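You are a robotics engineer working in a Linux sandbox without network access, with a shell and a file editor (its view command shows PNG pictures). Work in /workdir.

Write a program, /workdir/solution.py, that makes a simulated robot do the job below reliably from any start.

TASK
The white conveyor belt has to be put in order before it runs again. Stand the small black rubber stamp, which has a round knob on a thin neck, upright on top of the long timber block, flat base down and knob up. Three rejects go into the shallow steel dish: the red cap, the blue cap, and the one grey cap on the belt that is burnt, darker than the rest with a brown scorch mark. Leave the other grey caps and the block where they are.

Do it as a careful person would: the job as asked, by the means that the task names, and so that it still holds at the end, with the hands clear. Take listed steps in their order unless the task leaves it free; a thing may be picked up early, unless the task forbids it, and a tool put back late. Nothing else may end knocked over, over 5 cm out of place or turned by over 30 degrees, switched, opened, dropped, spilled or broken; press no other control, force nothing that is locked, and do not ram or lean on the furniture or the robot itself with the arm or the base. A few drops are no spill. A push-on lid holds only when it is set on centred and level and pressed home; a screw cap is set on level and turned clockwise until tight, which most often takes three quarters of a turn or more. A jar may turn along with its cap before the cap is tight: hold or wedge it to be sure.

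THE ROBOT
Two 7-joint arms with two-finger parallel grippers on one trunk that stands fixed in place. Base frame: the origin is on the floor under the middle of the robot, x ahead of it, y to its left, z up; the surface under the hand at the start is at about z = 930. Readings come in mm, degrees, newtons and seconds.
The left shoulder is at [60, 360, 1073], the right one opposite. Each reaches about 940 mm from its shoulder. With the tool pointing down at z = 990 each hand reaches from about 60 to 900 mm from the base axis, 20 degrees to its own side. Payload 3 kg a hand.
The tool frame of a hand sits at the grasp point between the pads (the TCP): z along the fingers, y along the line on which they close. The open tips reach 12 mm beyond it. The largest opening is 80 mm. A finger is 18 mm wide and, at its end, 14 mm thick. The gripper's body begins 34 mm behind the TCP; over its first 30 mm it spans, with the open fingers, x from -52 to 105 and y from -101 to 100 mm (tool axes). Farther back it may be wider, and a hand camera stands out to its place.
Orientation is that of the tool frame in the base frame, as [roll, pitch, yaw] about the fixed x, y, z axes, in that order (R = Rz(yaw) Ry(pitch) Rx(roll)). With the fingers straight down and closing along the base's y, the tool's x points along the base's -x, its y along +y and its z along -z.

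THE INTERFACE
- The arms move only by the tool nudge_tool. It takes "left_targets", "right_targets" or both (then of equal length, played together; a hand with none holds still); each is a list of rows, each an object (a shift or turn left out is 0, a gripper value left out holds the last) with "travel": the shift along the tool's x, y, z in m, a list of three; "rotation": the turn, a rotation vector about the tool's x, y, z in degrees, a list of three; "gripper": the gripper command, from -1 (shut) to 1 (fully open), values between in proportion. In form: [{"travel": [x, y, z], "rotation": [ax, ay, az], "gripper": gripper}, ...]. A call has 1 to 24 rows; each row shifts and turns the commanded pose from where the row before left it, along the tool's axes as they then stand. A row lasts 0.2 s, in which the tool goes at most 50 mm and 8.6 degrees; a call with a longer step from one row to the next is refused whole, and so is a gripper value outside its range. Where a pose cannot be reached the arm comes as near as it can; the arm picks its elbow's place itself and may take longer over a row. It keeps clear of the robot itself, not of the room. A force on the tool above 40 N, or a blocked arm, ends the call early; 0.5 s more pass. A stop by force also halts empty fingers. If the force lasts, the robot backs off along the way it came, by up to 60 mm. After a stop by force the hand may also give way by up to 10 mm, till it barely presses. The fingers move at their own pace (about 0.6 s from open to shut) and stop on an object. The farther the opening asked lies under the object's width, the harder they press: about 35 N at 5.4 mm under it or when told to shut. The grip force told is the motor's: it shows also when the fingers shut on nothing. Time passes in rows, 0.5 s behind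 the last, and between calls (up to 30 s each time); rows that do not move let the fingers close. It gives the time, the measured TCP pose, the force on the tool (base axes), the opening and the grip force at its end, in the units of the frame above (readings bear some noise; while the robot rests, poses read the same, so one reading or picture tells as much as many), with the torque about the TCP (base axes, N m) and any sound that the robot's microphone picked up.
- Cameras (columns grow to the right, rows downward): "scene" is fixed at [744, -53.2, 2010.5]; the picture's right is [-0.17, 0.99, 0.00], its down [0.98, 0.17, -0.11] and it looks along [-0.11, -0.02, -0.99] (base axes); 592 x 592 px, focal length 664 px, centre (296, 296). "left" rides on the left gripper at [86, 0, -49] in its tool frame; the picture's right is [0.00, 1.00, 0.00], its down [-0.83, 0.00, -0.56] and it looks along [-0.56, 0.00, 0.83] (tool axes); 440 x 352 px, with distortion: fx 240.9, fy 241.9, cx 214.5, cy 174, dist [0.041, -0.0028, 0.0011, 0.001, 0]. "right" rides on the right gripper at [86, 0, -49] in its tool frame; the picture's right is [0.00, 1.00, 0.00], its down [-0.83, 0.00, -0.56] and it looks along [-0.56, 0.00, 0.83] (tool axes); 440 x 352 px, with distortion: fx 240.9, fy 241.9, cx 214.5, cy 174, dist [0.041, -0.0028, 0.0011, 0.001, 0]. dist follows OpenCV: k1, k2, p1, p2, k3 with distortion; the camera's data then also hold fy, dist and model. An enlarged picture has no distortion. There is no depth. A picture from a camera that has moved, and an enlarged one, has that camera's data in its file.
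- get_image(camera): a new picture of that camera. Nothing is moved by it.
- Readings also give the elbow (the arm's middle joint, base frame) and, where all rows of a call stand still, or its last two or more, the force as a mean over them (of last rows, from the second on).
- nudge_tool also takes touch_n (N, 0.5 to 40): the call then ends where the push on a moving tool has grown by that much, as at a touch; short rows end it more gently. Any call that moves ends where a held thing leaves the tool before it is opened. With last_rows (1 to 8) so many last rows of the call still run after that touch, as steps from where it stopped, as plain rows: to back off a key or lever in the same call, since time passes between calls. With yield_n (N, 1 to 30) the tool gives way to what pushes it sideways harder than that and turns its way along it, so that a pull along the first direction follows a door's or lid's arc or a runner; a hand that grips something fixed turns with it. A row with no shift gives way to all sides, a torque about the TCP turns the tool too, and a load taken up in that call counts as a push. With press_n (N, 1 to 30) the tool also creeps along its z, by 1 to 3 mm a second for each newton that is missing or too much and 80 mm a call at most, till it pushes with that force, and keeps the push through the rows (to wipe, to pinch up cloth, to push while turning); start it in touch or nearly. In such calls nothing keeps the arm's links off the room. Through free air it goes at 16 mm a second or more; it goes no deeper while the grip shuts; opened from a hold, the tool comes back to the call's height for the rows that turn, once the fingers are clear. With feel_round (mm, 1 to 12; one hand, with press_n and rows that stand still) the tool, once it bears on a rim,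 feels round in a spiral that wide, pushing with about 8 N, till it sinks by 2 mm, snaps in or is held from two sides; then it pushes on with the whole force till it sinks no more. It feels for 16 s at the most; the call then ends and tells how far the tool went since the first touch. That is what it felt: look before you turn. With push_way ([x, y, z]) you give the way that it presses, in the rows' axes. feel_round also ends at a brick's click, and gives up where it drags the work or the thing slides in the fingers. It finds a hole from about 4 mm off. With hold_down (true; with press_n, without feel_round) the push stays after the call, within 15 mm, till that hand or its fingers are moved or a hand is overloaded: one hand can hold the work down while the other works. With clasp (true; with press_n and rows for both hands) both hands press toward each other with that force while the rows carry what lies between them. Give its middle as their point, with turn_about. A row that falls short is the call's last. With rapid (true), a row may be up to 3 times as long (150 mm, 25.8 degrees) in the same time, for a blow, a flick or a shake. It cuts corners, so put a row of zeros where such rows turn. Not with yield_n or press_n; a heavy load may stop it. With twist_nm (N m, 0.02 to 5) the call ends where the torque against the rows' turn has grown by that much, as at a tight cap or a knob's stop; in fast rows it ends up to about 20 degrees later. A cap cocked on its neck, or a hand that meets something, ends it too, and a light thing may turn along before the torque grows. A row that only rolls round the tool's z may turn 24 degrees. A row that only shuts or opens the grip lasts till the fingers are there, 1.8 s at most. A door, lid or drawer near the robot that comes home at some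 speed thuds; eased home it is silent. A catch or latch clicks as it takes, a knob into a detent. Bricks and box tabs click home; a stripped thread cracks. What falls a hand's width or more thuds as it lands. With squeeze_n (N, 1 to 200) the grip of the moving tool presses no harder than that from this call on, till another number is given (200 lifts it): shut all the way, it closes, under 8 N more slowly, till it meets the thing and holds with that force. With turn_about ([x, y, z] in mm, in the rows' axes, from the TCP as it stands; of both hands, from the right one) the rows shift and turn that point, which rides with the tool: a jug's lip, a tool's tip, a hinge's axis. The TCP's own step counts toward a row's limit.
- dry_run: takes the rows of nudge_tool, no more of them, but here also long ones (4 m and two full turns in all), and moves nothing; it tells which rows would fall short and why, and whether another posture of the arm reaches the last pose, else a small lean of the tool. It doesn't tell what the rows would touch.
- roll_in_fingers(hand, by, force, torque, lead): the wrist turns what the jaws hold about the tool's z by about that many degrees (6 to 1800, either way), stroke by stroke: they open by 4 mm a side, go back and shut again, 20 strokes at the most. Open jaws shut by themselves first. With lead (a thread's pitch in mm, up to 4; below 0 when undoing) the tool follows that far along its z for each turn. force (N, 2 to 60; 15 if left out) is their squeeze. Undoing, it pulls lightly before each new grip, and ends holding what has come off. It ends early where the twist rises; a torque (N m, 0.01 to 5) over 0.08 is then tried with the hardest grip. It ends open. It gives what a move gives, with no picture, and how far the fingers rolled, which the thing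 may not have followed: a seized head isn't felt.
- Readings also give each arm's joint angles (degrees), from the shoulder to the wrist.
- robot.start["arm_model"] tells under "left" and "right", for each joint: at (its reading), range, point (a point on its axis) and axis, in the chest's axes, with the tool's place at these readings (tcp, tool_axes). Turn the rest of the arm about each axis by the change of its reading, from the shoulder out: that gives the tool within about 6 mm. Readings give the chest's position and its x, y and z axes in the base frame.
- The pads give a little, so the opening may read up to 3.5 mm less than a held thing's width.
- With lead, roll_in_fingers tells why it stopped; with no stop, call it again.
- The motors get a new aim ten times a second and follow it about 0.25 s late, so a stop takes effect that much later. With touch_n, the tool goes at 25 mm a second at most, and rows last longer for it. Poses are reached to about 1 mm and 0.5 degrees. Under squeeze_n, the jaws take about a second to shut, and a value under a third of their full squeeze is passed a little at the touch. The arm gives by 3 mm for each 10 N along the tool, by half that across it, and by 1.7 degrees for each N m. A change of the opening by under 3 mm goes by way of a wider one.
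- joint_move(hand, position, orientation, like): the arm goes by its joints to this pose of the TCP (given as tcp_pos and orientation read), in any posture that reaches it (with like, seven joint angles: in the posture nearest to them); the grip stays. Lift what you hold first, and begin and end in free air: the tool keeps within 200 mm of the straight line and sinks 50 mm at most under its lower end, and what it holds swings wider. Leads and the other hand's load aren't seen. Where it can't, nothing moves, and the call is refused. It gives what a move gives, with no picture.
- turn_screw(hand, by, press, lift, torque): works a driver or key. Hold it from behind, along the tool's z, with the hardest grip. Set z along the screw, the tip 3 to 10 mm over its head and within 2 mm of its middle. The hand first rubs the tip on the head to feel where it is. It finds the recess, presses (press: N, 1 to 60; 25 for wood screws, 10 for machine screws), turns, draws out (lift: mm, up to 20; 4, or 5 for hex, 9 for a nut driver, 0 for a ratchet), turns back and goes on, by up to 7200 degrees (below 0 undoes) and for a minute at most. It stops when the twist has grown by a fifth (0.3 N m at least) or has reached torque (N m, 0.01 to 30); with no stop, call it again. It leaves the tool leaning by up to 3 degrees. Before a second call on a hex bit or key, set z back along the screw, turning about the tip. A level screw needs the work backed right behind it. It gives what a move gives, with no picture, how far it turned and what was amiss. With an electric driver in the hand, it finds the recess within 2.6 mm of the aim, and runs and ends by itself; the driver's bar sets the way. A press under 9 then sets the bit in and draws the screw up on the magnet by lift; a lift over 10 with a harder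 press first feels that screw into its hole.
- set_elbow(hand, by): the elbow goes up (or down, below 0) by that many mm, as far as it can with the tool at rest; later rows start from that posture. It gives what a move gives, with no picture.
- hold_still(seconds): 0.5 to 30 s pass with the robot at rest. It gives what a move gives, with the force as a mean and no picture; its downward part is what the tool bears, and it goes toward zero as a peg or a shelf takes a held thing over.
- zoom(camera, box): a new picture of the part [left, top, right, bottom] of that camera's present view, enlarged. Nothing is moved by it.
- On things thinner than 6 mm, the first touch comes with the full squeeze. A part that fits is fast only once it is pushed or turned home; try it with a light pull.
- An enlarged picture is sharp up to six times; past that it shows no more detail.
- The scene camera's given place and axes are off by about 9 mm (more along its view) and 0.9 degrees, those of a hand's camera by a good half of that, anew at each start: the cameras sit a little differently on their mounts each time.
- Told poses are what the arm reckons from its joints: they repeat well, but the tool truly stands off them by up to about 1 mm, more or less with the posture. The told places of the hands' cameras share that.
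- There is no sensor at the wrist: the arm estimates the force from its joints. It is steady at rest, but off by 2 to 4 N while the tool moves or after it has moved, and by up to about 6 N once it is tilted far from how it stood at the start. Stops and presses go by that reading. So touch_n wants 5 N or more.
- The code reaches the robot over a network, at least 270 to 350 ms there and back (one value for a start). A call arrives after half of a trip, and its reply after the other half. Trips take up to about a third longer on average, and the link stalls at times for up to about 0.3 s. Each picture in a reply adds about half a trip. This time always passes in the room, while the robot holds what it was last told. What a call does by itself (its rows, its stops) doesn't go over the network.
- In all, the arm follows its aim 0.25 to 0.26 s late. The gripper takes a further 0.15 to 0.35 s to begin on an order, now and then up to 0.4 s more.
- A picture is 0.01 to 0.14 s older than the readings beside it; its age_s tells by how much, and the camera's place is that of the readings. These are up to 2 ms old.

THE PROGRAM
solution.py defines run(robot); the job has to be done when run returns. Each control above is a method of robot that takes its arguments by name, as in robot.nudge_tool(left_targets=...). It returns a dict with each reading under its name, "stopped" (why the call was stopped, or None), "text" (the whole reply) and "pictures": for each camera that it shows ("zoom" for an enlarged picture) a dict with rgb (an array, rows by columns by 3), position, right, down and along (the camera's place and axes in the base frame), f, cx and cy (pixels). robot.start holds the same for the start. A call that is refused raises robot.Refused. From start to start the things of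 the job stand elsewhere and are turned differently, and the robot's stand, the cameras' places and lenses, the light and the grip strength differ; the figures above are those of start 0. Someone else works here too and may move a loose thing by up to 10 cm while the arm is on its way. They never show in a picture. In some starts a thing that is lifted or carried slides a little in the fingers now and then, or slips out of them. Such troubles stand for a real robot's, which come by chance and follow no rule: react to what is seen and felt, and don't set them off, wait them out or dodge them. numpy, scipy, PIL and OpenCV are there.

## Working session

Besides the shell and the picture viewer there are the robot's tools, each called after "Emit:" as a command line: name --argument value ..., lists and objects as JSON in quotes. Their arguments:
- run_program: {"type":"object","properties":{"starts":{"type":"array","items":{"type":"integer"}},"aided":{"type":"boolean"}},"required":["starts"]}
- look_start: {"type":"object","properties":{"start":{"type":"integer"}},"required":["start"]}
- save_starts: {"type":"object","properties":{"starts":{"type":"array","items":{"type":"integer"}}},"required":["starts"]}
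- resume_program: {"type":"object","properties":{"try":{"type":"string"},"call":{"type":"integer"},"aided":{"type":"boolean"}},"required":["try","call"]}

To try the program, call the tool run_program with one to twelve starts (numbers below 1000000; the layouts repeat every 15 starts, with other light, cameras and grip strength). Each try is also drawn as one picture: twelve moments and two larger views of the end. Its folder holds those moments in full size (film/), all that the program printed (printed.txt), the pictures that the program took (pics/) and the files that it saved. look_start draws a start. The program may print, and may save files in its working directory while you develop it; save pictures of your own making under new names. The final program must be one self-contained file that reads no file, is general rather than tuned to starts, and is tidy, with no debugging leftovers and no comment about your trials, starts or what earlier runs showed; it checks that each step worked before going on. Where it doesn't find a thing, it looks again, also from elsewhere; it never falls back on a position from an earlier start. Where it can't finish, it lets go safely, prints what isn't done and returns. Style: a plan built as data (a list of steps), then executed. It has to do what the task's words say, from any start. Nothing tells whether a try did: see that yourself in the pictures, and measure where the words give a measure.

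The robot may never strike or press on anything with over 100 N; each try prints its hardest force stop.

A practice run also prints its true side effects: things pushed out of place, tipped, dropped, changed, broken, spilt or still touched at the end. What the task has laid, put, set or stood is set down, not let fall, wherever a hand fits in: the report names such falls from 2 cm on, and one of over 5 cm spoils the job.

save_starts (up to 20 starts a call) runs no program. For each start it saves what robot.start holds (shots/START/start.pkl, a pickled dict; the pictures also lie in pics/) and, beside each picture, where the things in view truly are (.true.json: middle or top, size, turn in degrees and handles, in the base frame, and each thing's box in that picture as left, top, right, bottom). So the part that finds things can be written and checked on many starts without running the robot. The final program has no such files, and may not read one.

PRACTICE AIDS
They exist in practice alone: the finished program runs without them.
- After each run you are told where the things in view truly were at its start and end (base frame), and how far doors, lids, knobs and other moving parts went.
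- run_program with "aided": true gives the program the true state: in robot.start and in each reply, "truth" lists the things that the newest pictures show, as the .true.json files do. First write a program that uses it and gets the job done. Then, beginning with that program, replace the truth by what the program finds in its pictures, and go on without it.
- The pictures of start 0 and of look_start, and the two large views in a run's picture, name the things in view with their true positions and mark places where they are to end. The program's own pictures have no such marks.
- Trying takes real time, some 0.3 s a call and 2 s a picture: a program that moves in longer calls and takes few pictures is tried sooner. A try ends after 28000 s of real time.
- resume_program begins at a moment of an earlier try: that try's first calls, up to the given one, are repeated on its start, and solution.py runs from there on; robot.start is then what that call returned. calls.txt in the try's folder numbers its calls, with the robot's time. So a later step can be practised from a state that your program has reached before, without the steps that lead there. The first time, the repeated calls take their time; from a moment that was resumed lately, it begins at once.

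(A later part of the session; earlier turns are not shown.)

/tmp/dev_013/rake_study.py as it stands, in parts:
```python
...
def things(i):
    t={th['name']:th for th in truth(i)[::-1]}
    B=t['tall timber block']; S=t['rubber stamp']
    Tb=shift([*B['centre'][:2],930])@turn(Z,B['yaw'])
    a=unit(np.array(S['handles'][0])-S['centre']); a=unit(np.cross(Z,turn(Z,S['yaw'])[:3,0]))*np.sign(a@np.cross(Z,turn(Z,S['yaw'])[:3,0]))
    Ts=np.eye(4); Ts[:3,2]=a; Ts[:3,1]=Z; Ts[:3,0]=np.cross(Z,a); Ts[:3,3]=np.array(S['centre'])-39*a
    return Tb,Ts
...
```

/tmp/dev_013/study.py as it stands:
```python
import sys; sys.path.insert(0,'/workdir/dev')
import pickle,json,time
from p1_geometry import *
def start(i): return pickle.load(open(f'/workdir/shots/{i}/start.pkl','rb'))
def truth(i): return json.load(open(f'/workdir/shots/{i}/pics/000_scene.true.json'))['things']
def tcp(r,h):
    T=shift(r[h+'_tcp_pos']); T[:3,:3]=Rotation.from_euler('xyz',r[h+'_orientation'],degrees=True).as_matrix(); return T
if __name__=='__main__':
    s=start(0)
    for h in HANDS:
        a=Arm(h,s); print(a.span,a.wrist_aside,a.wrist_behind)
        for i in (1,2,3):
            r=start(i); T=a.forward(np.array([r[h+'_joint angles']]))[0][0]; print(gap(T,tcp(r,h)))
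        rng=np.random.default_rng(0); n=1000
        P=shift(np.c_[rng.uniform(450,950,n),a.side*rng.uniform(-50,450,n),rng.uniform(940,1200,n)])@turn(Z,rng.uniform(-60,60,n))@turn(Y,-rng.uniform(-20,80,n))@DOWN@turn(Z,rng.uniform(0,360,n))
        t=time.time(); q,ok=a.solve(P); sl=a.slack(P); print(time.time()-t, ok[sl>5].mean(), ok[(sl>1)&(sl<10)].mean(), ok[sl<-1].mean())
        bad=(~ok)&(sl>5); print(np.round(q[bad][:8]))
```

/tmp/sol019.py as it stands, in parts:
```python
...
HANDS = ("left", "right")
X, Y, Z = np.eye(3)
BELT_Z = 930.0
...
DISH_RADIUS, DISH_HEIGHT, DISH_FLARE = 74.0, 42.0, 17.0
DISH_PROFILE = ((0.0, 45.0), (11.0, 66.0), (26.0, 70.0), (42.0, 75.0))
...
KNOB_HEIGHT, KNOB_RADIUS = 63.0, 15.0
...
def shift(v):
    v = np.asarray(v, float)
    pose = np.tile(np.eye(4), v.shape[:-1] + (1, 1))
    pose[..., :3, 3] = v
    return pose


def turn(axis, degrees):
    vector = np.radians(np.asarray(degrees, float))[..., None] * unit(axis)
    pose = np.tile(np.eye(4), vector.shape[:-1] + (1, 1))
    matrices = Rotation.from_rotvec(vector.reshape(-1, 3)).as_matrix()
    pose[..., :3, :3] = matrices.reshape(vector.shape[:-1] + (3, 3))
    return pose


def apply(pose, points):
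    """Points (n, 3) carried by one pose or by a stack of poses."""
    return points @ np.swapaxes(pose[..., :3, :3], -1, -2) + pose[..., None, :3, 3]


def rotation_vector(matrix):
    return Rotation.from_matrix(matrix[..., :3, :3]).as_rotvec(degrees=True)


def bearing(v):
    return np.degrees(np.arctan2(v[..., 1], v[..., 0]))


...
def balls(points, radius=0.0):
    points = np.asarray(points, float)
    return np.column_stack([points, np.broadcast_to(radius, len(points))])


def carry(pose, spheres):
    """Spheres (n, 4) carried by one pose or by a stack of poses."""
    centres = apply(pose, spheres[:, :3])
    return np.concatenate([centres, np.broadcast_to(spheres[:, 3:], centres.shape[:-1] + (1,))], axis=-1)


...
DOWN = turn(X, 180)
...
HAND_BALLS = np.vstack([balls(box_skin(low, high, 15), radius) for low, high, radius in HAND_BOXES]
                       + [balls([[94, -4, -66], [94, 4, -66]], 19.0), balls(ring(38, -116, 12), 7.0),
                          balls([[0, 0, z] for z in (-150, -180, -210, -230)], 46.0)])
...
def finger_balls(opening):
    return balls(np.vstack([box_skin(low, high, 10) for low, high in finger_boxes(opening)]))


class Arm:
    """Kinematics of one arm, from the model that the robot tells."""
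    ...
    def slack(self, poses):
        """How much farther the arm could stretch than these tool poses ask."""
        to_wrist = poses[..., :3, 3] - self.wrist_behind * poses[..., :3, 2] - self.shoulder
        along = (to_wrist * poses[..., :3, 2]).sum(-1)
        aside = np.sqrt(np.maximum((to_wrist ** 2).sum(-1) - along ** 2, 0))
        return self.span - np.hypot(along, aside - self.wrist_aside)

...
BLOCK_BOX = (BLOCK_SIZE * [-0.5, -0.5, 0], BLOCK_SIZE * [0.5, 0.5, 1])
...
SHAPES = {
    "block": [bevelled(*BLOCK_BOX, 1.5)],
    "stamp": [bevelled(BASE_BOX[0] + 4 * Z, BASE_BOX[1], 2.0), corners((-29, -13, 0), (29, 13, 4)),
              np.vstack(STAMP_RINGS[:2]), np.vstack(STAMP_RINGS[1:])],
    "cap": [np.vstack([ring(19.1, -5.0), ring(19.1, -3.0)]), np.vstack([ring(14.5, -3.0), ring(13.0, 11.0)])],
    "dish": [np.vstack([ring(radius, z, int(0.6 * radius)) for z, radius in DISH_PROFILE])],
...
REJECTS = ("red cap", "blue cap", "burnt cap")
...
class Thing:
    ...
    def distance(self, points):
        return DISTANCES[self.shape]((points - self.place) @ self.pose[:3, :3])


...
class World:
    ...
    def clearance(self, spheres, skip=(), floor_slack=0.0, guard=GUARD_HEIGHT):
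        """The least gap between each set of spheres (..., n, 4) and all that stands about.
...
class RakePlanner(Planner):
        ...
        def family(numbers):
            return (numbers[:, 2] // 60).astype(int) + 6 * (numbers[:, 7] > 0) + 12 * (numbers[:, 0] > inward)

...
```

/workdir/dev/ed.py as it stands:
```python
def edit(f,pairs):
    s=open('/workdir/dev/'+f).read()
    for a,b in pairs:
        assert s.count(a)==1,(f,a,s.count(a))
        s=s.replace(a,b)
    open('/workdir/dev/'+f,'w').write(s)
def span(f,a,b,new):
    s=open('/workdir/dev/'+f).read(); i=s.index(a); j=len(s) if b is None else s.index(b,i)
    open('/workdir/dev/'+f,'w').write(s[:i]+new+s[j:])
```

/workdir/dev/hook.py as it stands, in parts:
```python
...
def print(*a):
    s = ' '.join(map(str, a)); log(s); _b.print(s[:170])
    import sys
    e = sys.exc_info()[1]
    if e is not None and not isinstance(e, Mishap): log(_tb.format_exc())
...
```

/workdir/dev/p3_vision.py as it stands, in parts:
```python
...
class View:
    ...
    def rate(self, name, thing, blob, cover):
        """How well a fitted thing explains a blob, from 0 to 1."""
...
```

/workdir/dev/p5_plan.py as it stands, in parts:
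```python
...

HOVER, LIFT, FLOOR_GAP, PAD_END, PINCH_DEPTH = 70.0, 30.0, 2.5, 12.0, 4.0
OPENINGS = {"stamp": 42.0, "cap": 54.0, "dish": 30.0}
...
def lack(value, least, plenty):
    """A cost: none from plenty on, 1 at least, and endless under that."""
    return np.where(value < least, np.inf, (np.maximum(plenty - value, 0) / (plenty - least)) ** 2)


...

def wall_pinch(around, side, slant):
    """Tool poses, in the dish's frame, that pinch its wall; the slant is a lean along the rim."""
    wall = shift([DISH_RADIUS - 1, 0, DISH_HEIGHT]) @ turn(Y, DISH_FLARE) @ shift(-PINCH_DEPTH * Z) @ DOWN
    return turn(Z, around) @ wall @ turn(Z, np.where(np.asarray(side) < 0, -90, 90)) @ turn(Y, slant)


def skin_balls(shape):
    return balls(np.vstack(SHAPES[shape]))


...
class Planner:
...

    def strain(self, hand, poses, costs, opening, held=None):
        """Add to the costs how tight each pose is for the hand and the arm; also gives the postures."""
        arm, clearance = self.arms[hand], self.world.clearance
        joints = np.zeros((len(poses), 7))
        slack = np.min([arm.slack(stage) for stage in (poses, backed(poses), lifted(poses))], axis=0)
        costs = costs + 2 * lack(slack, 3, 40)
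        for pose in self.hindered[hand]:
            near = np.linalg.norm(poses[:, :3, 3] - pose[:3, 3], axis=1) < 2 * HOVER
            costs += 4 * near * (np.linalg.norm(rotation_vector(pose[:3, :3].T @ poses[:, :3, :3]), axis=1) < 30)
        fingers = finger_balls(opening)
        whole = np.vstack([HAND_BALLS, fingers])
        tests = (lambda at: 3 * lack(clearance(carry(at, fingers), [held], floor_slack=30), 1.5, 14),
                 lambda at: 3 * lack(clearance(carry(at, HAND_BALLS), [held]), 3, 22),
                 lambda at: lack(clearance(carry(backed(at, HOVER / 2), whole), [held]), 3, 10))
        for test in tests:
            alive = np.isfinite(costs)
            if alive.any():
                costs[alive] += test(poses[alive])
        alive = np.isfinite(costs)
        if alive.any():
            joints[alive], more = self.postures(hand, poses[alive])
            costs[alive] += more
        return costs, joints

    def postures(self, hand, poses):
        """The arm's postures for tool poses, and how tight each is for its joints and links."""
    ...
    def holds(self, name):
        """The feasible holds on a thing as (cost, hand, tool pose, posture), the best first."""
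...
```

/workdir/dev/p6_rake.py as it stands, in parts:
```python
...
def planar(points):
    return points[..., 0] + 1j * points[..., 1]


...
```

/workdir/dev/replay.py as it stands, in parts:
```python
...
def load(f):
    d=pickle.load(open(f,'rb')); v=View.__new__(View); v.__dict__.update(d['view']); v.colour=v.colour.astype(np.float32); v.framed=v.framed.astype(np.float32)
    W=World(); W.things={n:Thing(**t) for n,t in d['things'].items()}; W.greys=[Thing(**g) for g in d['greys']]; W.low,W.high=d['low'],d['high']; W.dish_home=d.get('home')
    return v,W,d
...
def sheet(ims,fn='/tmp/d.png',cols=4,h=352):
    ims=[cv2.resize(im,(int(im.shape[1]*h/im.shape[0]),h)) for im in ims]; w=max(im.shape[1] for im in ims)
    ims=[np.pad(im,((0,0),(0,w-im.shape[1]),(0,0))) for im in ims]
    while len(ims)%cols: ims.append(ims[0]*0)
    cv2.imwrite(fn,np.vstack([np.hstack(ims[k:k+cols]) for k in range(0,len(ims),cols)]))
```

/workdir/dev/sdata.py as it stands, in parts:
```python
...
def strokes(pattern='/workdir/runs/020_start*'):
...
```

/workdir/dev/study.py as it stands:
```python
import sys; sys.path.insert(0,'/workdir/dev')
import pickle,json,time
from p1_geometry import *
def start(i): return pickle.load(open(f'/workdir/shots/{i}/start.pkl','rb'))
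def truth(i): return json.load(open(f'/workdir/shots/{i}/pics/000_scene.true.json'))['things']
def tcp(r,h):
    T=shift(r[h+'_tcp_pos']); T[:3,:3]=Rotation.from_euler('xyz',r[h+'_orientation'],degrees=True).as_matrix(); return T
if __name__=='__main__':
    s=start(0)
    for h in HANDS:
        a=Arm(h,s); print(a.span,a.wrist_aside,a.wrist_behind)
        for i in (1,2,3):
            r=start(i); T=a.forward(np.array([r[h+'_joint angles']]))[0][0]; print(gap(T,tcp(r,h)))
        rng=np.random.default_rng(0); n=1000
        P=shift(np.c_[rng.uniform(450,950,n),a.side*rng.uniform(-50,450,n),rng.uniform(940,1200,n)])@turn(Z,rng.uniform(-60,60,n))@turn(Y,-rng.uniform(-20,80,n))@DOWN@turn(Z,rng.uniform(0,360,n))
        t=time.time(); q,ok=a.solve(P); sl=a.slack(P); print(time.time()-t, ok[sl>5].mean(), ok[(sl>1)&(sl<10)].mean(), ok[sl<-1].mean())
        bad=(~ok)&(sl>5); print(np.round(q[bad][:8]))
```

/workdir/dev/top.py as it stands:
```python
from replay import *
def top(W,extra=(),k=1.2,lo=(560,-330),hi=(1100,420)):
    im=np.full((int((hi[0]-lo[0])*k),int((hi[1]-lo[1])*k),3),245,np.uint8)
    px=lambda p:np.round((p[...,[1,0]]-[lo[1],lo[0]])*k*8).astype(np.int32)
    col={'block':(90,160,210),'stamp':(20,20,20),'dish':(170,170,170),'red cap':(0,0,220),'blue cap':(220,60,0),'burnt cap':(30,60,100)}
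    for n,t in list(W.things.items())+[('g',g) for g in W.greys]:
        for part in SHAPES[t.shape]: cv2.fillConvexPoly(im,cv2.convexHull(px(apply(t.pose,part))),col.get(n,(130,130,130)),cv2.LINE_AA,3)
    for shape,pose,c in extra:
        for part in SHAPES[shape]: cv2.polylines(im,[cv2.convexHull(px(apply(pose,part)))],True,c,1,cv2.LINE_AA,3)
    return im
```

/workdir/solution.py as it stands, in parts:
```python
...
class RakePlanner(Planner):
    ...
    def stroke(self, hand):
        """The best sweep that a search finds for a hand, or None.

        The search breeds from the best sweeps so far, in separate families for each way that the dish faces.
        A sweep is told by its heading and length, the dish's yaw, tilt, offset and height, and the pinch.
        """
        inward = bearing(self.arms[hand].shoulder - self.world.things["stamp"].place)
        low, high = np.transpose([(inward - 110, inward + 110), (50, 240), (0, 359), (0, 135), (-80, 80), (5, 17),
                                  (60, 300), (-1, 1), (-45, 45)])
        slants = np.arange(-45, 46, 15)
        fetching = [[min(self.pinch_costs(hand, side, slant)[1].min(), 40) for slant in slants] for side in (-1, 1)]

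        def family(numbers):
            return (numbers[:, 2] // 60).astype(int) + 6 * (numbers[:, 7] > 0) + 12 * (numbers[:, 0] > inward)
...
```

```bash
cd /workdir/dev; cp -r /workdir/dev /tmp/dev_020; cat > psim.py <<'E'
from top import *
RAYS = np.exp(2j * np.pi * np.arange(24) / 24)
DISCS = np.array([(x, z, r) for x, z, r in [(-28, 3, 3), (28, 3, 3), (-28, 17, 3), (28, 17, 3), (-21, 10, 10), (-10, 10, 10), (0, 10, 10), (10, 10, 10), (21, 10, 10), (0, 48, 5), (0, 63, 12)]], float)
RINGS = np.array([(0, 45), (5.5, 55.5), (11, 66), (26, 70), (42, 75)])
def blade(tilt, height, cut):
    """support of the part under cut; frame: dish origin, real axis along the horizontal part of the dish's axis"""
    s, c = np.sin(np.radians(tilt))[:, None], np.cos(np.radians(tilt))[:, None]
    z, r = RINGS.T
    lows = z * c - r * s
    room = cut - height[:, None] - (lows - lows.min(axis=1, keepdims=True))
    half = np.arccos(np.clip(1 - room / (r * s + 1e-6), -1, 1))
    phi = half[..., None] * np.linspace(-1, 1, 9)
    pts = (z * s)[..., None] + r[:, None] * (np.cos(phi) * c[..., None] + 1j * np.sin(phi))
    sup = (pts[..., None] * RAYS.conj()).real.max(axis=2)
    return np.where(room[..., None] >= 0, sup, -999).max(axis=1)
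def push(discs, radii, centre, support, ways, mu, gyr, steps=80, it=2):
    each = np.arange(len(ways)); step = ways / steps; cone = np.arctan(mu); way = ways / np.abs(ways)
    for _ in range(steps):
        discs, centre = discs - step[:, None], centre - step
        for _ in range(it):
            d = (discs[..., None] * RAYS.conj()).real - support[:, None]
            gaps = d.max(axis=2) - radii; j = gaps.argmin(axis=1); depth = np.maximum(-gaps[each, j], 0)
            n = RAYS[d[each, j].argmax(axis=1)]
            arm = 1j * (discs[each, j] - radii[j] * n - centre) / gyr
            f = way - arm * (arm.conj() * way).real / (1 + np.abs(arm) ** 2)
            f = n * np.exp(1j * np.clip(np.angle(f / n), -cone, cone))
            spin = (arm.conj() * f).real
            size = depth / np.maximum(((f + arm * spin) / n).real, 0.4)
            moved = centre + size * f
            discs, centre = moved[:, None] + (discs - centre[:, None]) * np.exp(1j * size * spin / gyr)[:, None], moved
    return discs + ways[:, None]
if __name__ == '__main__':
    S = [s for s in pickle.load(open('/tmp/strokes.pkl', 'rb')) if s['W'].things['stamp'].rest == 'lying' and s['name'] not in ('_start95/102', '_start85/200')]
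    D = np.array([s['a'] @ s['hold'] for s in S]); tilt = np.degrees(np.arccos(D[:, 2, 2])); fr = planar(D[:, :3, 2]); fr /= np.abs(fr); o = planar(D[:, :3, 3])
    low = np.array([apply(d, SHAPES['dish'][0])[:, 2].min() - 930 for d in D])
    P3 = np.c_[DISCS[:, 0], 0 * DISCS[:, 0], DISCS[:, 1]]
    B = np.array([planar(apply(s['W'].things['stamp'].pose, P3)) for s in S]); A = np.array([planar(apply(s['after'], P3)) for s in S])
    ways = np.array([planar((s['b'] - s['a'])[:3, 3]) for s in S])
    def sim(mu, gyr, cz, cut, dz, du, kr=12, **k):
        rad = DISCS[:, 2].copy(); rad[-1] = kr
        b = (B - o[:, None]) / fr[:, None] + du; c = b[:, 6] + (b[:, -1] - b[:, 6]) * (cz - 10) / 53
        return (push(b, rad, c, blade(tilt, low + dz, cut), ways / fr, mu, gyr, **k) - du) * fr[:, None] + o[:, None]
    def err(R): return np.minimum(np.abs(R - A)[:, 6], np.abs(R - A)[:, 6]) * 0.5 + 0.5 * np.minimum(np.abs(R - A)[:, -1], np.abs(R - A)[:, -1])
    res = []
    for p in product([0.4, 0.7, 1.0, 1.5, 2.5], [20, 26, 34], [16, 22, 28], [28], [-4, 0], [0, 3]):
        e = err(sim(*p)); res.append((np.mean(np.minimum(e, 80)), np.median(e), p))
    res.sort()
    for r in res[:8]: print('%.1f %.1f' % r[:2], r[2])
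    for k in range(6): print([(v, round(float(np.mean([r[0] for r in res if r[2][k] == v])), 1)) for v in sorted({r[2][k] for r in res})])
    R = sim(*res[0][2]); print(np.round(err(R)))
    print(np.round(np.abs(A - B)[:, 6])); print(np.round(np.abs(R - B)[:, 6]))
E
./py psim.py
```

```text
26.4 25.9 (0.7, 34, 16, 28, 0, 3)
27.4 28.3 (0.7, 34, 16, 28, 0, 0)
29.8 27.3 (1.0, 34, 16, 28, 0, 3)
30.0 26.4 (0.7, 26, 16, 28, 0, 3)
30.2 27.3 (2.5, 34, 16, 28, 0, 3)
30.2 28.0 (0.7, 34, 22, 28, 0, 3)
30.4 27.3 (1.5, 34, 16, 28, 0, 3)
30.4 25.2 (0.4, 34, 28, 28, 0, 3)
[(0.4, 36.8), (0.7, 35.0), (1.0, 36.4), (1.5, 37.4), (2.5, 37.2)]
[(20, 40.0), (26, 36.5), (34, 33.1)]
[(16, 34.4), (22, 36.3), (28, 39.0)]
[(28, 36.6)]
[(-4, 37.2), (0, 35.9)]
[(0, 37.1), (3, 36.0)]
[ 0. 20. 44. 11. 40. 28. 36. 16. 58. 28. 20. 32. 22. 36. 10. 41. 10. 25. 27. 21. 38. 41. 16. 12.]
[  0. 117. 145. 146. 164. 168. 166.  18.  36.  20.  32. 152.  78. 183.  93.  17.  25. 197.  28. 158. 163. 194.  18.  14.]
[  0. 126. 112. 154. 118. 178. 169.   0. 102.  39.  49. 128.  82. 161. 100.  40.  34. 201.   0. 168. 133. 181.   0.   0.]
```

```bash
cd /workdir/dev; sed -i 's/product(\[0.4, 0.7, 1.0, 1.5, 2.5\], \[20, 26, 34\], \[16, 22, 28\], \[28\], \[-4, 0\], \[0, 3\])/product([0.4, 0.6, 0.8, 1.2], [30, 38, 48], [10, 15, 20], [26, 30, 34], [0], [0, 3], [9, 13])/; s/for k in range(6): print/for k in range(7): print/' psim.py; time ./py psim.py
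```

```text
26.1 22.2 (0.8, 30, 15, 26, 0, 3, 9)
26.9 21.5 (0.6, 38, 15, 26, 0, 3, 9)
26.9 23.2 (0.6, 38, 15, 26, 0, 3, 13)
26.9 24.5 (0.6, 38, 20, 26, 0, 3, 13)
27.5 24.9 (0.6, 38, 20, 26, 0, 3, 9)
27.6 21.9 (0.6, 30, 15, 26, 0, 3, 9)
27.9 25.9 (0.8, 30, 15, 26, 0, 0, 9)
27.9 26.0 (0.6, 38, 20, 30, 0, 3, 13)
[(0.4, 34.5), (0.6, 33.7), (0.8, 35.0), (1.2, 36.6)]
[(30, 34.9), (38, 34.5), (48, 35.4)]
[(10, 37.2), (15, 33.8), (20, 33.9)]
[(26, 31.7), (30, 33.4), (34, 39.6)]
[(0, 34.9)]
[(0, 34.9), (3, 35.0)]
[(9, 34.8), (13, 35.1)]
[ 0. 14. 53.  4. 44. 30. 50. 16. 52. 27.  9. 23. 22. 50.  8. 39. 11. 19. 27. 22. 39. 39. 16. 13.]
[  0. 117. 145. 146. 164. 168. 166.  18.  36.  20.  32. 152.  78. 183.  93.  17.  25. 197.  28. 158. 163. 194.  18.  14.]
[  0. 121.  98. 143. 112. 177. 150.   0.  93.  34.  40. 166.  81. 145.  95.  34.  31. 198.   0. 164. 117. 176.   0.   0.]
real	0m5.292s
user	0m5.410s
sys	0m0.064s
```

```bash
cd /workdir/dev; cat > p6_rake.py <<'E'
from p5_plan import *


# ---------------------------------------------------------------- planning to draw in a stamp that no hand reaches
#
# The empty dish serves as a rake: pinched by its wall and stood on edge, it reaches past the fingers.
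# Its blade is the part that is low enough to meet the lying stamp. Places on the belt are complex numbers here.

RAYS = np.exp(2j * np.pi * np.arange(24) / 24)
STAMP_DISCS = np.array([*((x, 0, z, 3) for x, z in product((-28, 28), (3, 17))),
                        *((x, 0, 10, 10) for x in (-21, -10, 0, 10, 21)), (0, 0, 48, 5), (0, 0, KNOB_HEIGHT, 11)])
STAMP_CENTRE, STAMP_GYRATION, FRICTION_ANGLE = 16.0, 34.0, np.radians(35)
BLADE_TOP, RUN_UP, AIM_DOUBT = 27.0, 8.0, 4.0
EASY_REACH, LANE = 760.0, 110.0
MOVABLE = ("stamp", "dish", *REJECTS)


def planar(points):
    return points[..., 0] + 1j * points[..., 1]


def spatial(places, z=0.0):
    return np.stack(np.broadcast_arrays(places.real, places.imag, z), axis=-1)


def along_rays(places):
    return np.stack([places.real, places.imag], axis=-1) @ np.array([RAYS.real, RAYS.imag])


def blades(tilt, height):
    """For dishes so tilted and so high over the belt: how far the blade extends along each ray, and the dish's z."""
    sine, cosine = np.sin(np.radians(tilt))[:, None], np.cos(np.radians(tilt))[:, None]
    z, radius = np.array(DISH_PROFILE).T
    lows = z * cosine - radius * sine
    room = BLADE_TOP - height[:, None] - lows + lows.min(axis=1, keepdims=True)
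    angles = np.arccos(np.clip(1 - room / (radius * sine), -1, 1))[..., None] * np.linspace(-1, 1, 9)
    arcs = (z * sine)[..., None] + radius[:, None] * (np.cos(angles) * cosine[..., None] + 1j * np.sin(angles))
    extents = np.where(room[..., None] >= 0, along_rays(arcs).max(axis=2), -999).max(axis=1)
    return extents, BELT_Z + height - lows.min(axis=1)


def pushed(discs, centre, extents, ways, steps=60):
    """Where the stamp's discs end after blades have gone their ways: it slides with friction and without momentum."""
    each, radii, step, ahead = np.arange(len(ways)), STAMP_DISCS[:, 3], ways / steps, ways / np.abs(ways)
    for _ in range(steps):
        discs, centre = discs - step[:, None], centre - step
        beyond = along_rays(discs) - extents[:, None]
        gaps = beyond.max(axis=2) - radii
        deepest = gaps.argmin(axis=1)
        normal = RAYS[beyond[each, deepest].argmax(axis=1)]
        lever = 1j * (discs[each, deepest] - radii[deepest] * normal - centre) / STAMP_GYRATION
        sticking = ahead - lever * (lever.conj() * ahead).real / (1 + np.abs(lever) ** 2)
        force = normal * np.exp(1j * np.clip(np.angle(sticking / normal), -FRICTION_ANGLE, FRICTION_ANGLE))
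        spin = (lever.conj() * force).real
        size = np.maximum(-gaps[each, deepest], 0) / np.maximum(((force + lever * spin) / normal).real, 0.4)
        turned = (discs - centre[:, None]) * np.exp(1j * size * spin / STAMP_GYRATION)[:, None]
        centre = centre + size * force
        discs = centre[:, None] + turned
    return discs + ways[:, None]


def passing_distance(block, spheres, ways):
    """The least gap to the block that each set of spheres has as it goes its level way."""
    points, axis = spheres[..., :3] - block.place, planar(block.pose[:3, 0])
    half = (ways / axis)[:, None] / 2
    places, across = planar(points) / axis + half, 1j * half / np.abs(half)
    length, width, height = BLOCK_BOX[1]
    aside = np.max([np.abs(places.real) - np.abs(half.real) - length, np.abs(places.imag) - np.abs(half.imag) - width,
                    np.abs((places / across).real) - length * np.abs(across.real) - width * np.abs(across.imag)], axis=0)
    over = points[..., 2] - height
    gaps = np.where((aside > 0) & (over > 0), np.hypot(aside, over), np.maximum(aside, over))
    return (gaps - spheres[..., 3]).min(axis=1)


def breed(rate, low, high, chance, size=48):
    """Differential evolution in families, each of which starts between its own bounds; the worse families die out.

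    Gives the best numbers of every family.
    """
    def rated(numbers, bounds):
        return rate(numbers.reshape(-1, low.shape[1]), bounds.ravel()).reshape(bounds.shape)

    members = chance.uniform(low[:, None], high[:, None], (len(low), size, low.shape[1]))
    costs = rated(members, np.full(members.shape[:2], np.inf))
    for generation in range(130):
        alive = np.argsort(costs.min(axis=1))[:len(low) if generation < 35 else 6 if generation < 65 else 3]
        parents, rows = members[alive], np.arange(len(alive))[:, None]
        ranks = chance.integers(0, [size // 4, size, size], (len(alive), size, 3))
        leader, one, other = (parents[rows, np.argsort(costs[alive])[rows, rank]] for rank in np.moveaxis(ranks, 2, 0))
        trials = parents + chance.uniform(0.3, 0.9, (len(alive), size, 1)) * (leader - parents + one - other)
        if generation < 8:
            trials = chance.uniform(low[alive, None], high[alive, None], parents.shape)
        trials = trials.clip(low.min(axis=0), high.max(axis=0))
        tried = rated(trials, costs[alive])
        members[alive] = np.where((tried < costs[alive])[..., None], trials, parents)
        costs[alive] = np.minimum(tried, costs[alive])
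    return members[np.arange(len(low)), costs.argmin(axis=1)]


@dataclass
class Stroke:
    """One straight sweep of the dish, planned for a stamp that lies just so."""
    hand: str
    stamp: Thing
    start: np.ndarray
    way: np.ndarray
    level: np.ndarray
    cost: float


class RakePlanner(Planner):
    def __init__(self, arms, world):
        super().__init__(arms, world)
        self.chance = np.random.default_rng(0)

    def remoteness(self, discs):
        """How far a stamp, given by its discs, lies from an easy grasp."""
        middle, knob = (discs[..., 0] + discs[..., 3] + 2 * discs[..., -1]) / 4, spatial(discs[..., -1], BELT_Z + 15)
        far = np.min([np.abs(middle - planar(arm.shoulder)) for arm in self.arms.values()], axis=0)
        return np.maximum(far - EASY_REACH, 0) + np.maximum(70 - self.world.things["block"].distance(knob), 0) / 2

    def swung_up(self, hand, pose, height):
        """A pose raised by turning the whole arm about its shoulder, which keeps it as much in reach."""
        shoulder = self.arms[hand].shoulder
        away = pose[:3, 3] - shoulder
        swing = turn(np.cross(away, Z), np.degrees(height / np.linalg.norm(away)))
        return shift(shoulder) @ swing @ shift(-shoulder) @ pose

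    def laid_out(self, numbers):
        """From a sweep's numbers: the dish's pose just behind the stamp, the tool's, the way, and the blade."""
        heading, length, yaw, tilt, aside, height, around, slant, depth = numbers.T
        stamp = self.world.things["stamp"]
        extents, z = blades(tilt, height)
        facing, ahead = np.exp(1j * np.radians(yaw)), np.exp(1j * np.radians(heading))
        place = planar(apply(stamp.pose, STAMP_CENTRE * Z[None]))[0] + 1j * aside * ahead
        discs = (planar(apply(stamp.pose, STAMP_DISCS[:, :3])) - place[:, None]) / facing[:, None]
        gaps = along_rays(discs) - extents[:, None] - STAMP_DISCS[:, 3:] - RUN_UP
        closing = along_rays(ahead / facing)[:, None]
        run = np.where(closing > 0.02, gaps / np.maximum(closing, 0.02), -999).max(axis=2).min(axis=1)
        dishes = shift(spatial(place + run.clip(-200, 60) * ahead, z)) @ turn(Z, yaw) @ turn(Y, tilt)
        tools = dishes @ wall_pinch(around, 1, slant, depth)
        return dishes, tools @ turn(Z, 180.0 * (tools[:, 2, 0] < 0)), length * ahead, extents

    def outcomes(self, dishes, ways, extents):
        """The stamp's discs after each sweep, were the blade a little to one side and a little to the other."""
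        stamp, facing = self.world.things["stamp"], 1j * planar(dishes[:, :3, 1]) * -1
        points = planar(apply(stamp.pose, np.vstack([STAMP_DISCS[:, :3], STAMP_CENTRE * Z])))
        places = np.concatenate([planar(dishes[:, :3, 3]) + 1j * off * ways / np.abs(ways)
                                 for off in (-AIM_DOUBT, AIM_DOUBT)])[:, None]
        facing, ways = np.tile(facing, 2), np.tile(ways, 2)
        points = (points - places) / facing[:, None]
        after = pushed(points[:, :-1], points[:, -1], np.tile(extents, (2, 1)), ways / facing)
        return (after * facing[:, None] + places).reshape(2, len(dishes), len(STAMP_DISCS))

    def rate_strokes(self, hand, numbers, bounds):
        """What each sweep leaves to do and how tight it is, and whether it is sound; rated only as far as its bound."""
        world, arm, block = self.world, self.arms[hand], self.world.things["block"]
        dishes, tools, ways, extents = self.laid_out(numbers)
        costs = (numbers[:, 8].max() * 0 + PINCH_DEPTH - numbers[:, 8]) / 10 + np.abs(ways) / 400
        sound, some = np.ones(len(costs), bool), np.ones(len(costs), bool)

        def need(values, least, plenty):
            costs[some] += lack(np.maximum(values, least), least, plenty) + 0.7 * np.maximum(least - values, 0)
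            sound[some] &= values > least - 0.5
            return costs < bounds

        need(-tools[:, 2, 2], 0.15, 0.3)
        some = need(np.minimum(arm.slack(tools), arm.slack(shift(spatial(ways)) @ tools)), 1.5, 10)
        rim = carry(dishes[some], skin_balls("dish"))
        need(passing_distance(block, rim, ways[some]), 3, 8)
        rims = rim[:, ::2] + balls(spatial(np.outer([0.4, 0.7, 1], ways[some]).ravel())).reshape(3, -1, 1, 4)
        some = need(world.clearance(rims, ("block", *MOVABLE), 99).min(axis=0), 10, 25)
        body = carry(tools[some], np.vstack([HAND_BALLS, finger_balls(3)]))
        need((body[..., 2] - body[..., 3]).min(axis=1) - BELT_Z, 28, 40)
        some = need(passing_distance(block, body, ways[some]), -2, 8)
        after = self.outcomes(dishes[some], ways[some], extents[some])
        left = self.remoteness(after).mean(axis=0)
        costs[some] += left / 15
        before = self.remoteness(planar(apply(world.things["stamp"].pose, STAMP_DISCS[:, :3])))
        sound[some] &= before - left > 4
        ends = balls(spatial(after, BELT_Z + 15).reshape(-1, 3), 10).reshape(*after.shape, 4)
        need(world.clearance(ends, MOVABLE, 99).min(axis=0), -6, 15)
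        return costs, sound

    def stroke(self, hand):
        """The best sweep that a search finds for a hand, or None.

        A sweep is told by its heading and length; the dish's yaw, tilt, offset and height; and the pinch's place on
        the rim, slant and depth. The search's families differ in the yaw and in the side that is pinched.
        """
        stamp = self.world.things["stamp"]
        inward = bearing(self.arms[hand].shoulder - stamp.place)
        bounds = np.array([[(inward - 110, inward + 110), (50, 340), (inward + yaw, inward + yaw + 50), (5, 125),
                            (-80, 80), (5, 20), (around, around + 130), (-45, 45), (2, 8)]
                           for yaw, around in product(range(-150, 150, 50), (50, 180))], float)
        numbers = breed(lambda *both: self.rate_strokes(hand, *both)[0], bounds[..., 0], bounds[..., 1], self.chance)
        costs, sound = self.rate_strokes(hand, numbers, np.inf)
        dishes, tools, ways, _ = self.laid_out(numbers)
        for poses in (tools, shift(spatial(ways)) @ tools):
            costs += self.postures(hand, poses)[1] + self.shunned(hand, poses)
        best = np.where(sound, costs, np.inf).argmin()
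        if not (sound[best] and np.isfinite(costs[best])):
            return None
        level = turn(Z, numbers[best, 2]) @ np.linalg.inv(dishes[best]) @ tools[best]
        self.last = numbers[best], np.sort(np.where(sound, costs, np.inf))[:4]
        return Stroke(hand, replace(stamp), tools[best], spatial(ways[best]), level, costs[best])
E
cat > /tmp/e.py <<'E'
from ed import *
edit('p5_plan.py',[
('HOVER, LIFT, FLOOR_GAP, PAD_END, PINCH_DEPTH = 70.0, 30.0, 2.5, 12.0, 4.0','HOVER, LIFT, FLOOR_GAP, PAD_END, PINCH_DEPTH = 70.0, 30.0, 2.5, 12.0, 9.0'),
('def wall_pinch(around, side, slant):','def wall_pinch(around, side, slant, depth=PINCH_DEPTH):'),
('''@ turn(Y, DISH_FLARE) @ shift(-PINCH_DEPTH * Z) @ DOWN
    return turn(Z, around) @ wall @ turn(Z, np.where(np.asarray(side) < 0, -90, 90)) @ turn(Y, slant)''',
'''@ turn(Y, DISH_FLARE) @ DOWN @ shift(np.multiply.outer(depth, Z))
    return turn(Z, around) @ wall @ turn(Z, 90 * side) @ turn(Y, slant)'''),
('''        costs = costs + 2 * lack(slack, 3, 40)
        for pose in self.hindered[hand]:
            near = np.linalg.norm(poses[:, :3, 3] - pose[:3, 3], axis=1) < 2 * HOVER
            costs += 4 * near * (np.linalg.norm(rotation_vector(pose[:3, :3].T @ poses[:, :3, :3]), axis=1) < 30)
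''','''        costs = costs + 2 * lack(slack, 3, 40) + self.shunned(hand, poses)
'''),
('''    def strain(self, hand''','''    def shunned(self, hand, poses):
        """A cost for poses like those at which the hand has been hindered."""
        costs = np.zeros(len(poses))
        for pose in self.hindered[hand]:
            near = np.linalg.norm(poses[:, :3, 3] - pose[:3, 3], axis=1) < 2 * HOVER
            costs += 4 * near * (np.linalg.norm(rotation_vector(pose[:3, :3].T @ poses[:, :3, :3]), axis=1) < 30)
        return costs

    def strain(self, hand''')])
E
./py /tmp/e.py; cat > rtest.py <<'E'
from top import *
from study import start
def world(i,run='019'):
    return load(sorted(f for f in glob.glob(f'/workdir/runs/{run}_start{i}/view*.pkl') if int(f[-7:-4])>47)[0])[1]
def after(P,n):
    st=P.world.things['stamp']; D,T,w,e=P.laid_out(n[None]); o=P.outcomes(D,w,e)[:,0]; b=planar(apply(st.pose,STAMP_DISCS[:,:3]))
    return [shift(spatial(a[6]))@turn(Z,np.angle((a[-1]-a[6])/(b[-1]-b[6]),True))@shift(-spatial(b[6]))@st.pose for a in o], D[0]
if __name__=='__main__':
  ims=[]
  for i in map(int,sys.argv[3:]):
    W=world(i); P=RakePlanner({h:Arm(h,start(i%15)) for h in HANDS},W)
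    P.chance=np.random.default_rng(int(time.time()*1000))
    for k in range(int(sys.argv[2])):
        t=time.time(); hand=min(HANDS,key=lambda h:np.linalg.norm(W.things['stamp'].place-P.arms[h].shoulder)); s=P.stroke(hand)
        if s is None:
            print(i,'none %.0fs'%(time.time()-t)); ims.append(top(W,k=0.9,lo=(700,-260),hi=(1110,320))); break
        p,D=after(P,P.last[0]); im=top(W,[('dish',D,(0,160,0)),('dish',shift(s.way)@D,(0,160,0)),('stamp',p[0],(0,0,255)),('stamp',p[1],(255,0,255))],k=0.9,lo=(700,-260),hi=(1110,320))
        T=s.start; q=((T[[1,0],3]-[-260,700])*0.9).astype(int); r=(((T[:3,3]-80*T[:3,2])[[1,0]]-[-260,700])*0.9).astype(int); cv2.line(im,tuple(map(int,q)),tuple(map(int,r)),(255,0,0),2); ims.append(im)
        W.things['stamp'].pose=p[k%2]; keep=dict(W.things); [W.things.pop(n,None) for n in ('dish',*REJECTS)]; h=P.holds('stamp'); W.things.update(keep)
        print(i,hand[0],P.last[1],'sl %.1f'%P.arms[hand].slack(s.start),np.round(P.last[0]).astype(int),'->',p[0][:2,3].round(),p[1][:2,3].round(),'hold',h and (round(float(h[0][0]),1),h[0][1][0]),'%.0fs'%(time.time()-t),flush=True)
        if h: break
  sheet(ims,sys.argv[1],cols=4,h=300)
E
export OMP_NUM_THREADS=1 OPENBLAS_NUM_THREADS=1
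(timeout 550 ./py rtest.py /tmp/a.png 1 40 40 40 31 31 > /tmp/old.txt 2>&1 &) ; timeout 550 ./py rtest.py /tmp/b.png 1 35 35 43 43 31 > /tmp/new.txt 2>&1; sleep 8; cat /tmp/old.txt /tmp/new.txt
```

```text
40 none 11s
40 none 8s
40 none 7s
31 l [7.5 inf inf inf] sl 2.3 [221 340 197 110  51  19 234 -29   5] -> [786. -71.] [796. -63.] hold (0.0, 'r') 10s
31 none 13s
35 none 10s
35 l [14.7  inf  inf  inf] sl 12.9 [ 69  50 134  75 -49  20 111  17   8] -> [959. 181.] [958. 186.] hold [] 9s
43 l [1.2 5.7 6.2 inf] sl 10.2 [ 90 249 263  43 -46  12 174  44   7] -> [827. 248.] [818. 267.] hold (0.0, 'l') 7s
43 l [0.8 1.4 5.7 6.4] sl 17.5 [ 89 261 218  73 -56  16 245 -26   8] -> [822. 269.] [821. 284.] hold (0.0, 'l') 9s
31 l [7.3 inf inf inf] sl 2.3 [221 338 197 108  51  20 235 -28   4] -> [787. -70.] [797. -62.] hold (0.0, 'r') 12s
```

```bash
cd /workdir/dev; ls -la; wc -l p*.py; cat build.py; cat py
```

```text
total 244
drwxr-xr-x 3 agent agent  4096 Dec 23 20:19 .
drwxr-xr-x 7 agent agent  4096 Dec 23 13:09 ..
drwxr-xr-x 2 agent agent  4096 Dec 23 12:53 __pycache__
-rw-r--r-- 1 agent agent   323 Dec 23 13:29 build.py
-rw-r--r-- 1 agent agent   358 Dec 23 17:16 ed.py
-rw-r--r-- 1 agent agent  4150 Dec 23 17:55 hook.py
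-rw-r--r-- 1 agent agent   508 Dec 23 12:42 mont.py
-rw-r--r-- 1 agent agent  7749 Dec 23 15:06 old_p6.txt
-rw-r--r-- 1 agent agent 16724 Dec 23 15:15 old_p7.txt
-rw-r--r-- 1 agent agent 10206 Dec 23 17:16 p1_geometry.py
-rw-r--r-- 1 agent agent  5280 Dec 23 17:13 p2_world.py
-rw-r--r-- 1 agent agent 20782 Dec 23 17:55 p3_vision.py
-rw-r--r-- 1 agent agent  5645 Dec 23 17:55 p4_rig.py
-rw-r--r-- 1 agent agent 13677 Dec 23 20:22 p5_plan.py
-rw-r--r-- 1 agent agent 11796 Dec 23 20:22 p6_rake.py
-rw-r--r-- 1 agent agent 20481 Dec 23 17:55 p7_job.py
-rw-r--r-- 1 agent agent  1004 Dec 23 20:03 pin.py
-rw-r--r-- 1 agent agent  3743 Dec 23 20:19 psim.py
-rw-r--r-- 1 agent agent  1848 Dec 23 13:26 ptest.py
-rwxr-xr-x 1 agent agent    66 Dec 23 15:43 py
-rw-r--r-- 1 agent agent  3025 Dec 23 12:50 rake_study.py
-rw-r--r-- 1 agent agent  1336 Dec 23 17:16 replay.py
-rw-r--r-- 1 agent agent  1128 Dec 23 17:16 resume.py
-rw-r--r-- 1 agent agent  3057 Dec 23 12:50 rs2.py
-rw-r--r-- 1 agent agent  2328 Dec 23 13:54 rs3.py
-rw-r--r-- 1 agent agent  2490 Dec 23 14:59 rs4.py
-rw-r--r-- 1 agent agent  2249 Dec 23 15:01 rs5.py
-rw-r--r-- 1 agent agent  1625 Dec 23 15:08 rt2.py
-rw-r--r-- 1 agent agent  1786 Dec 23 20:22 rtest.py
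-rw-r--r-- 1 agent agent  1534 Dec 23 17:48 rtest_old.py
-rw-r--r-- 1 agent agent  2630 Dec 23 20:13 sdata.py
-rw-r--r-- 1 agent agent  1181 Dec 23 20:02 slips.py
-rw-r--r-- 1 agent agent  1085 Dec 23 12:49 study.py
-rw-r--r-- 1 agent agent   728 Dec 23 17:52 top.py
-rw-r--r-- 1 agent agent   788 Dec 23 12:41 util.py
-rw-r--r-- 1 agent agent  3488 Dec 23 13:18 vtest.py
  232 p1_geometry.py
  126 p2_world.py
  363 p3_vision.py
  131 p4_rig.py
  251 p5_plan.py
  206 p6_rake.py
  456 p7_job.py
   16 pin.py
   51 psim.py
   32 ptest.py
 1864 total
import re,sys,glob
parts=sorted(glob.glob('/workdir/dev/p[0-9]_*.py'))
text=''.join(re.sub(r'^from p\d_\w+ import \*\n','',open(p).read()) for p in parts)
if len(sys.argv)>1: text+='\n\n'+open(sys.argv[1]).read()
open('/workdir/solution.py','w').write(text); compile(text,'s','exec'); print(len(text.splitlines()),'lines')
#!/bin/bash
PYTHONPATH=/workdir/dev:$PYTHONPATH exec python3 "$@"
```

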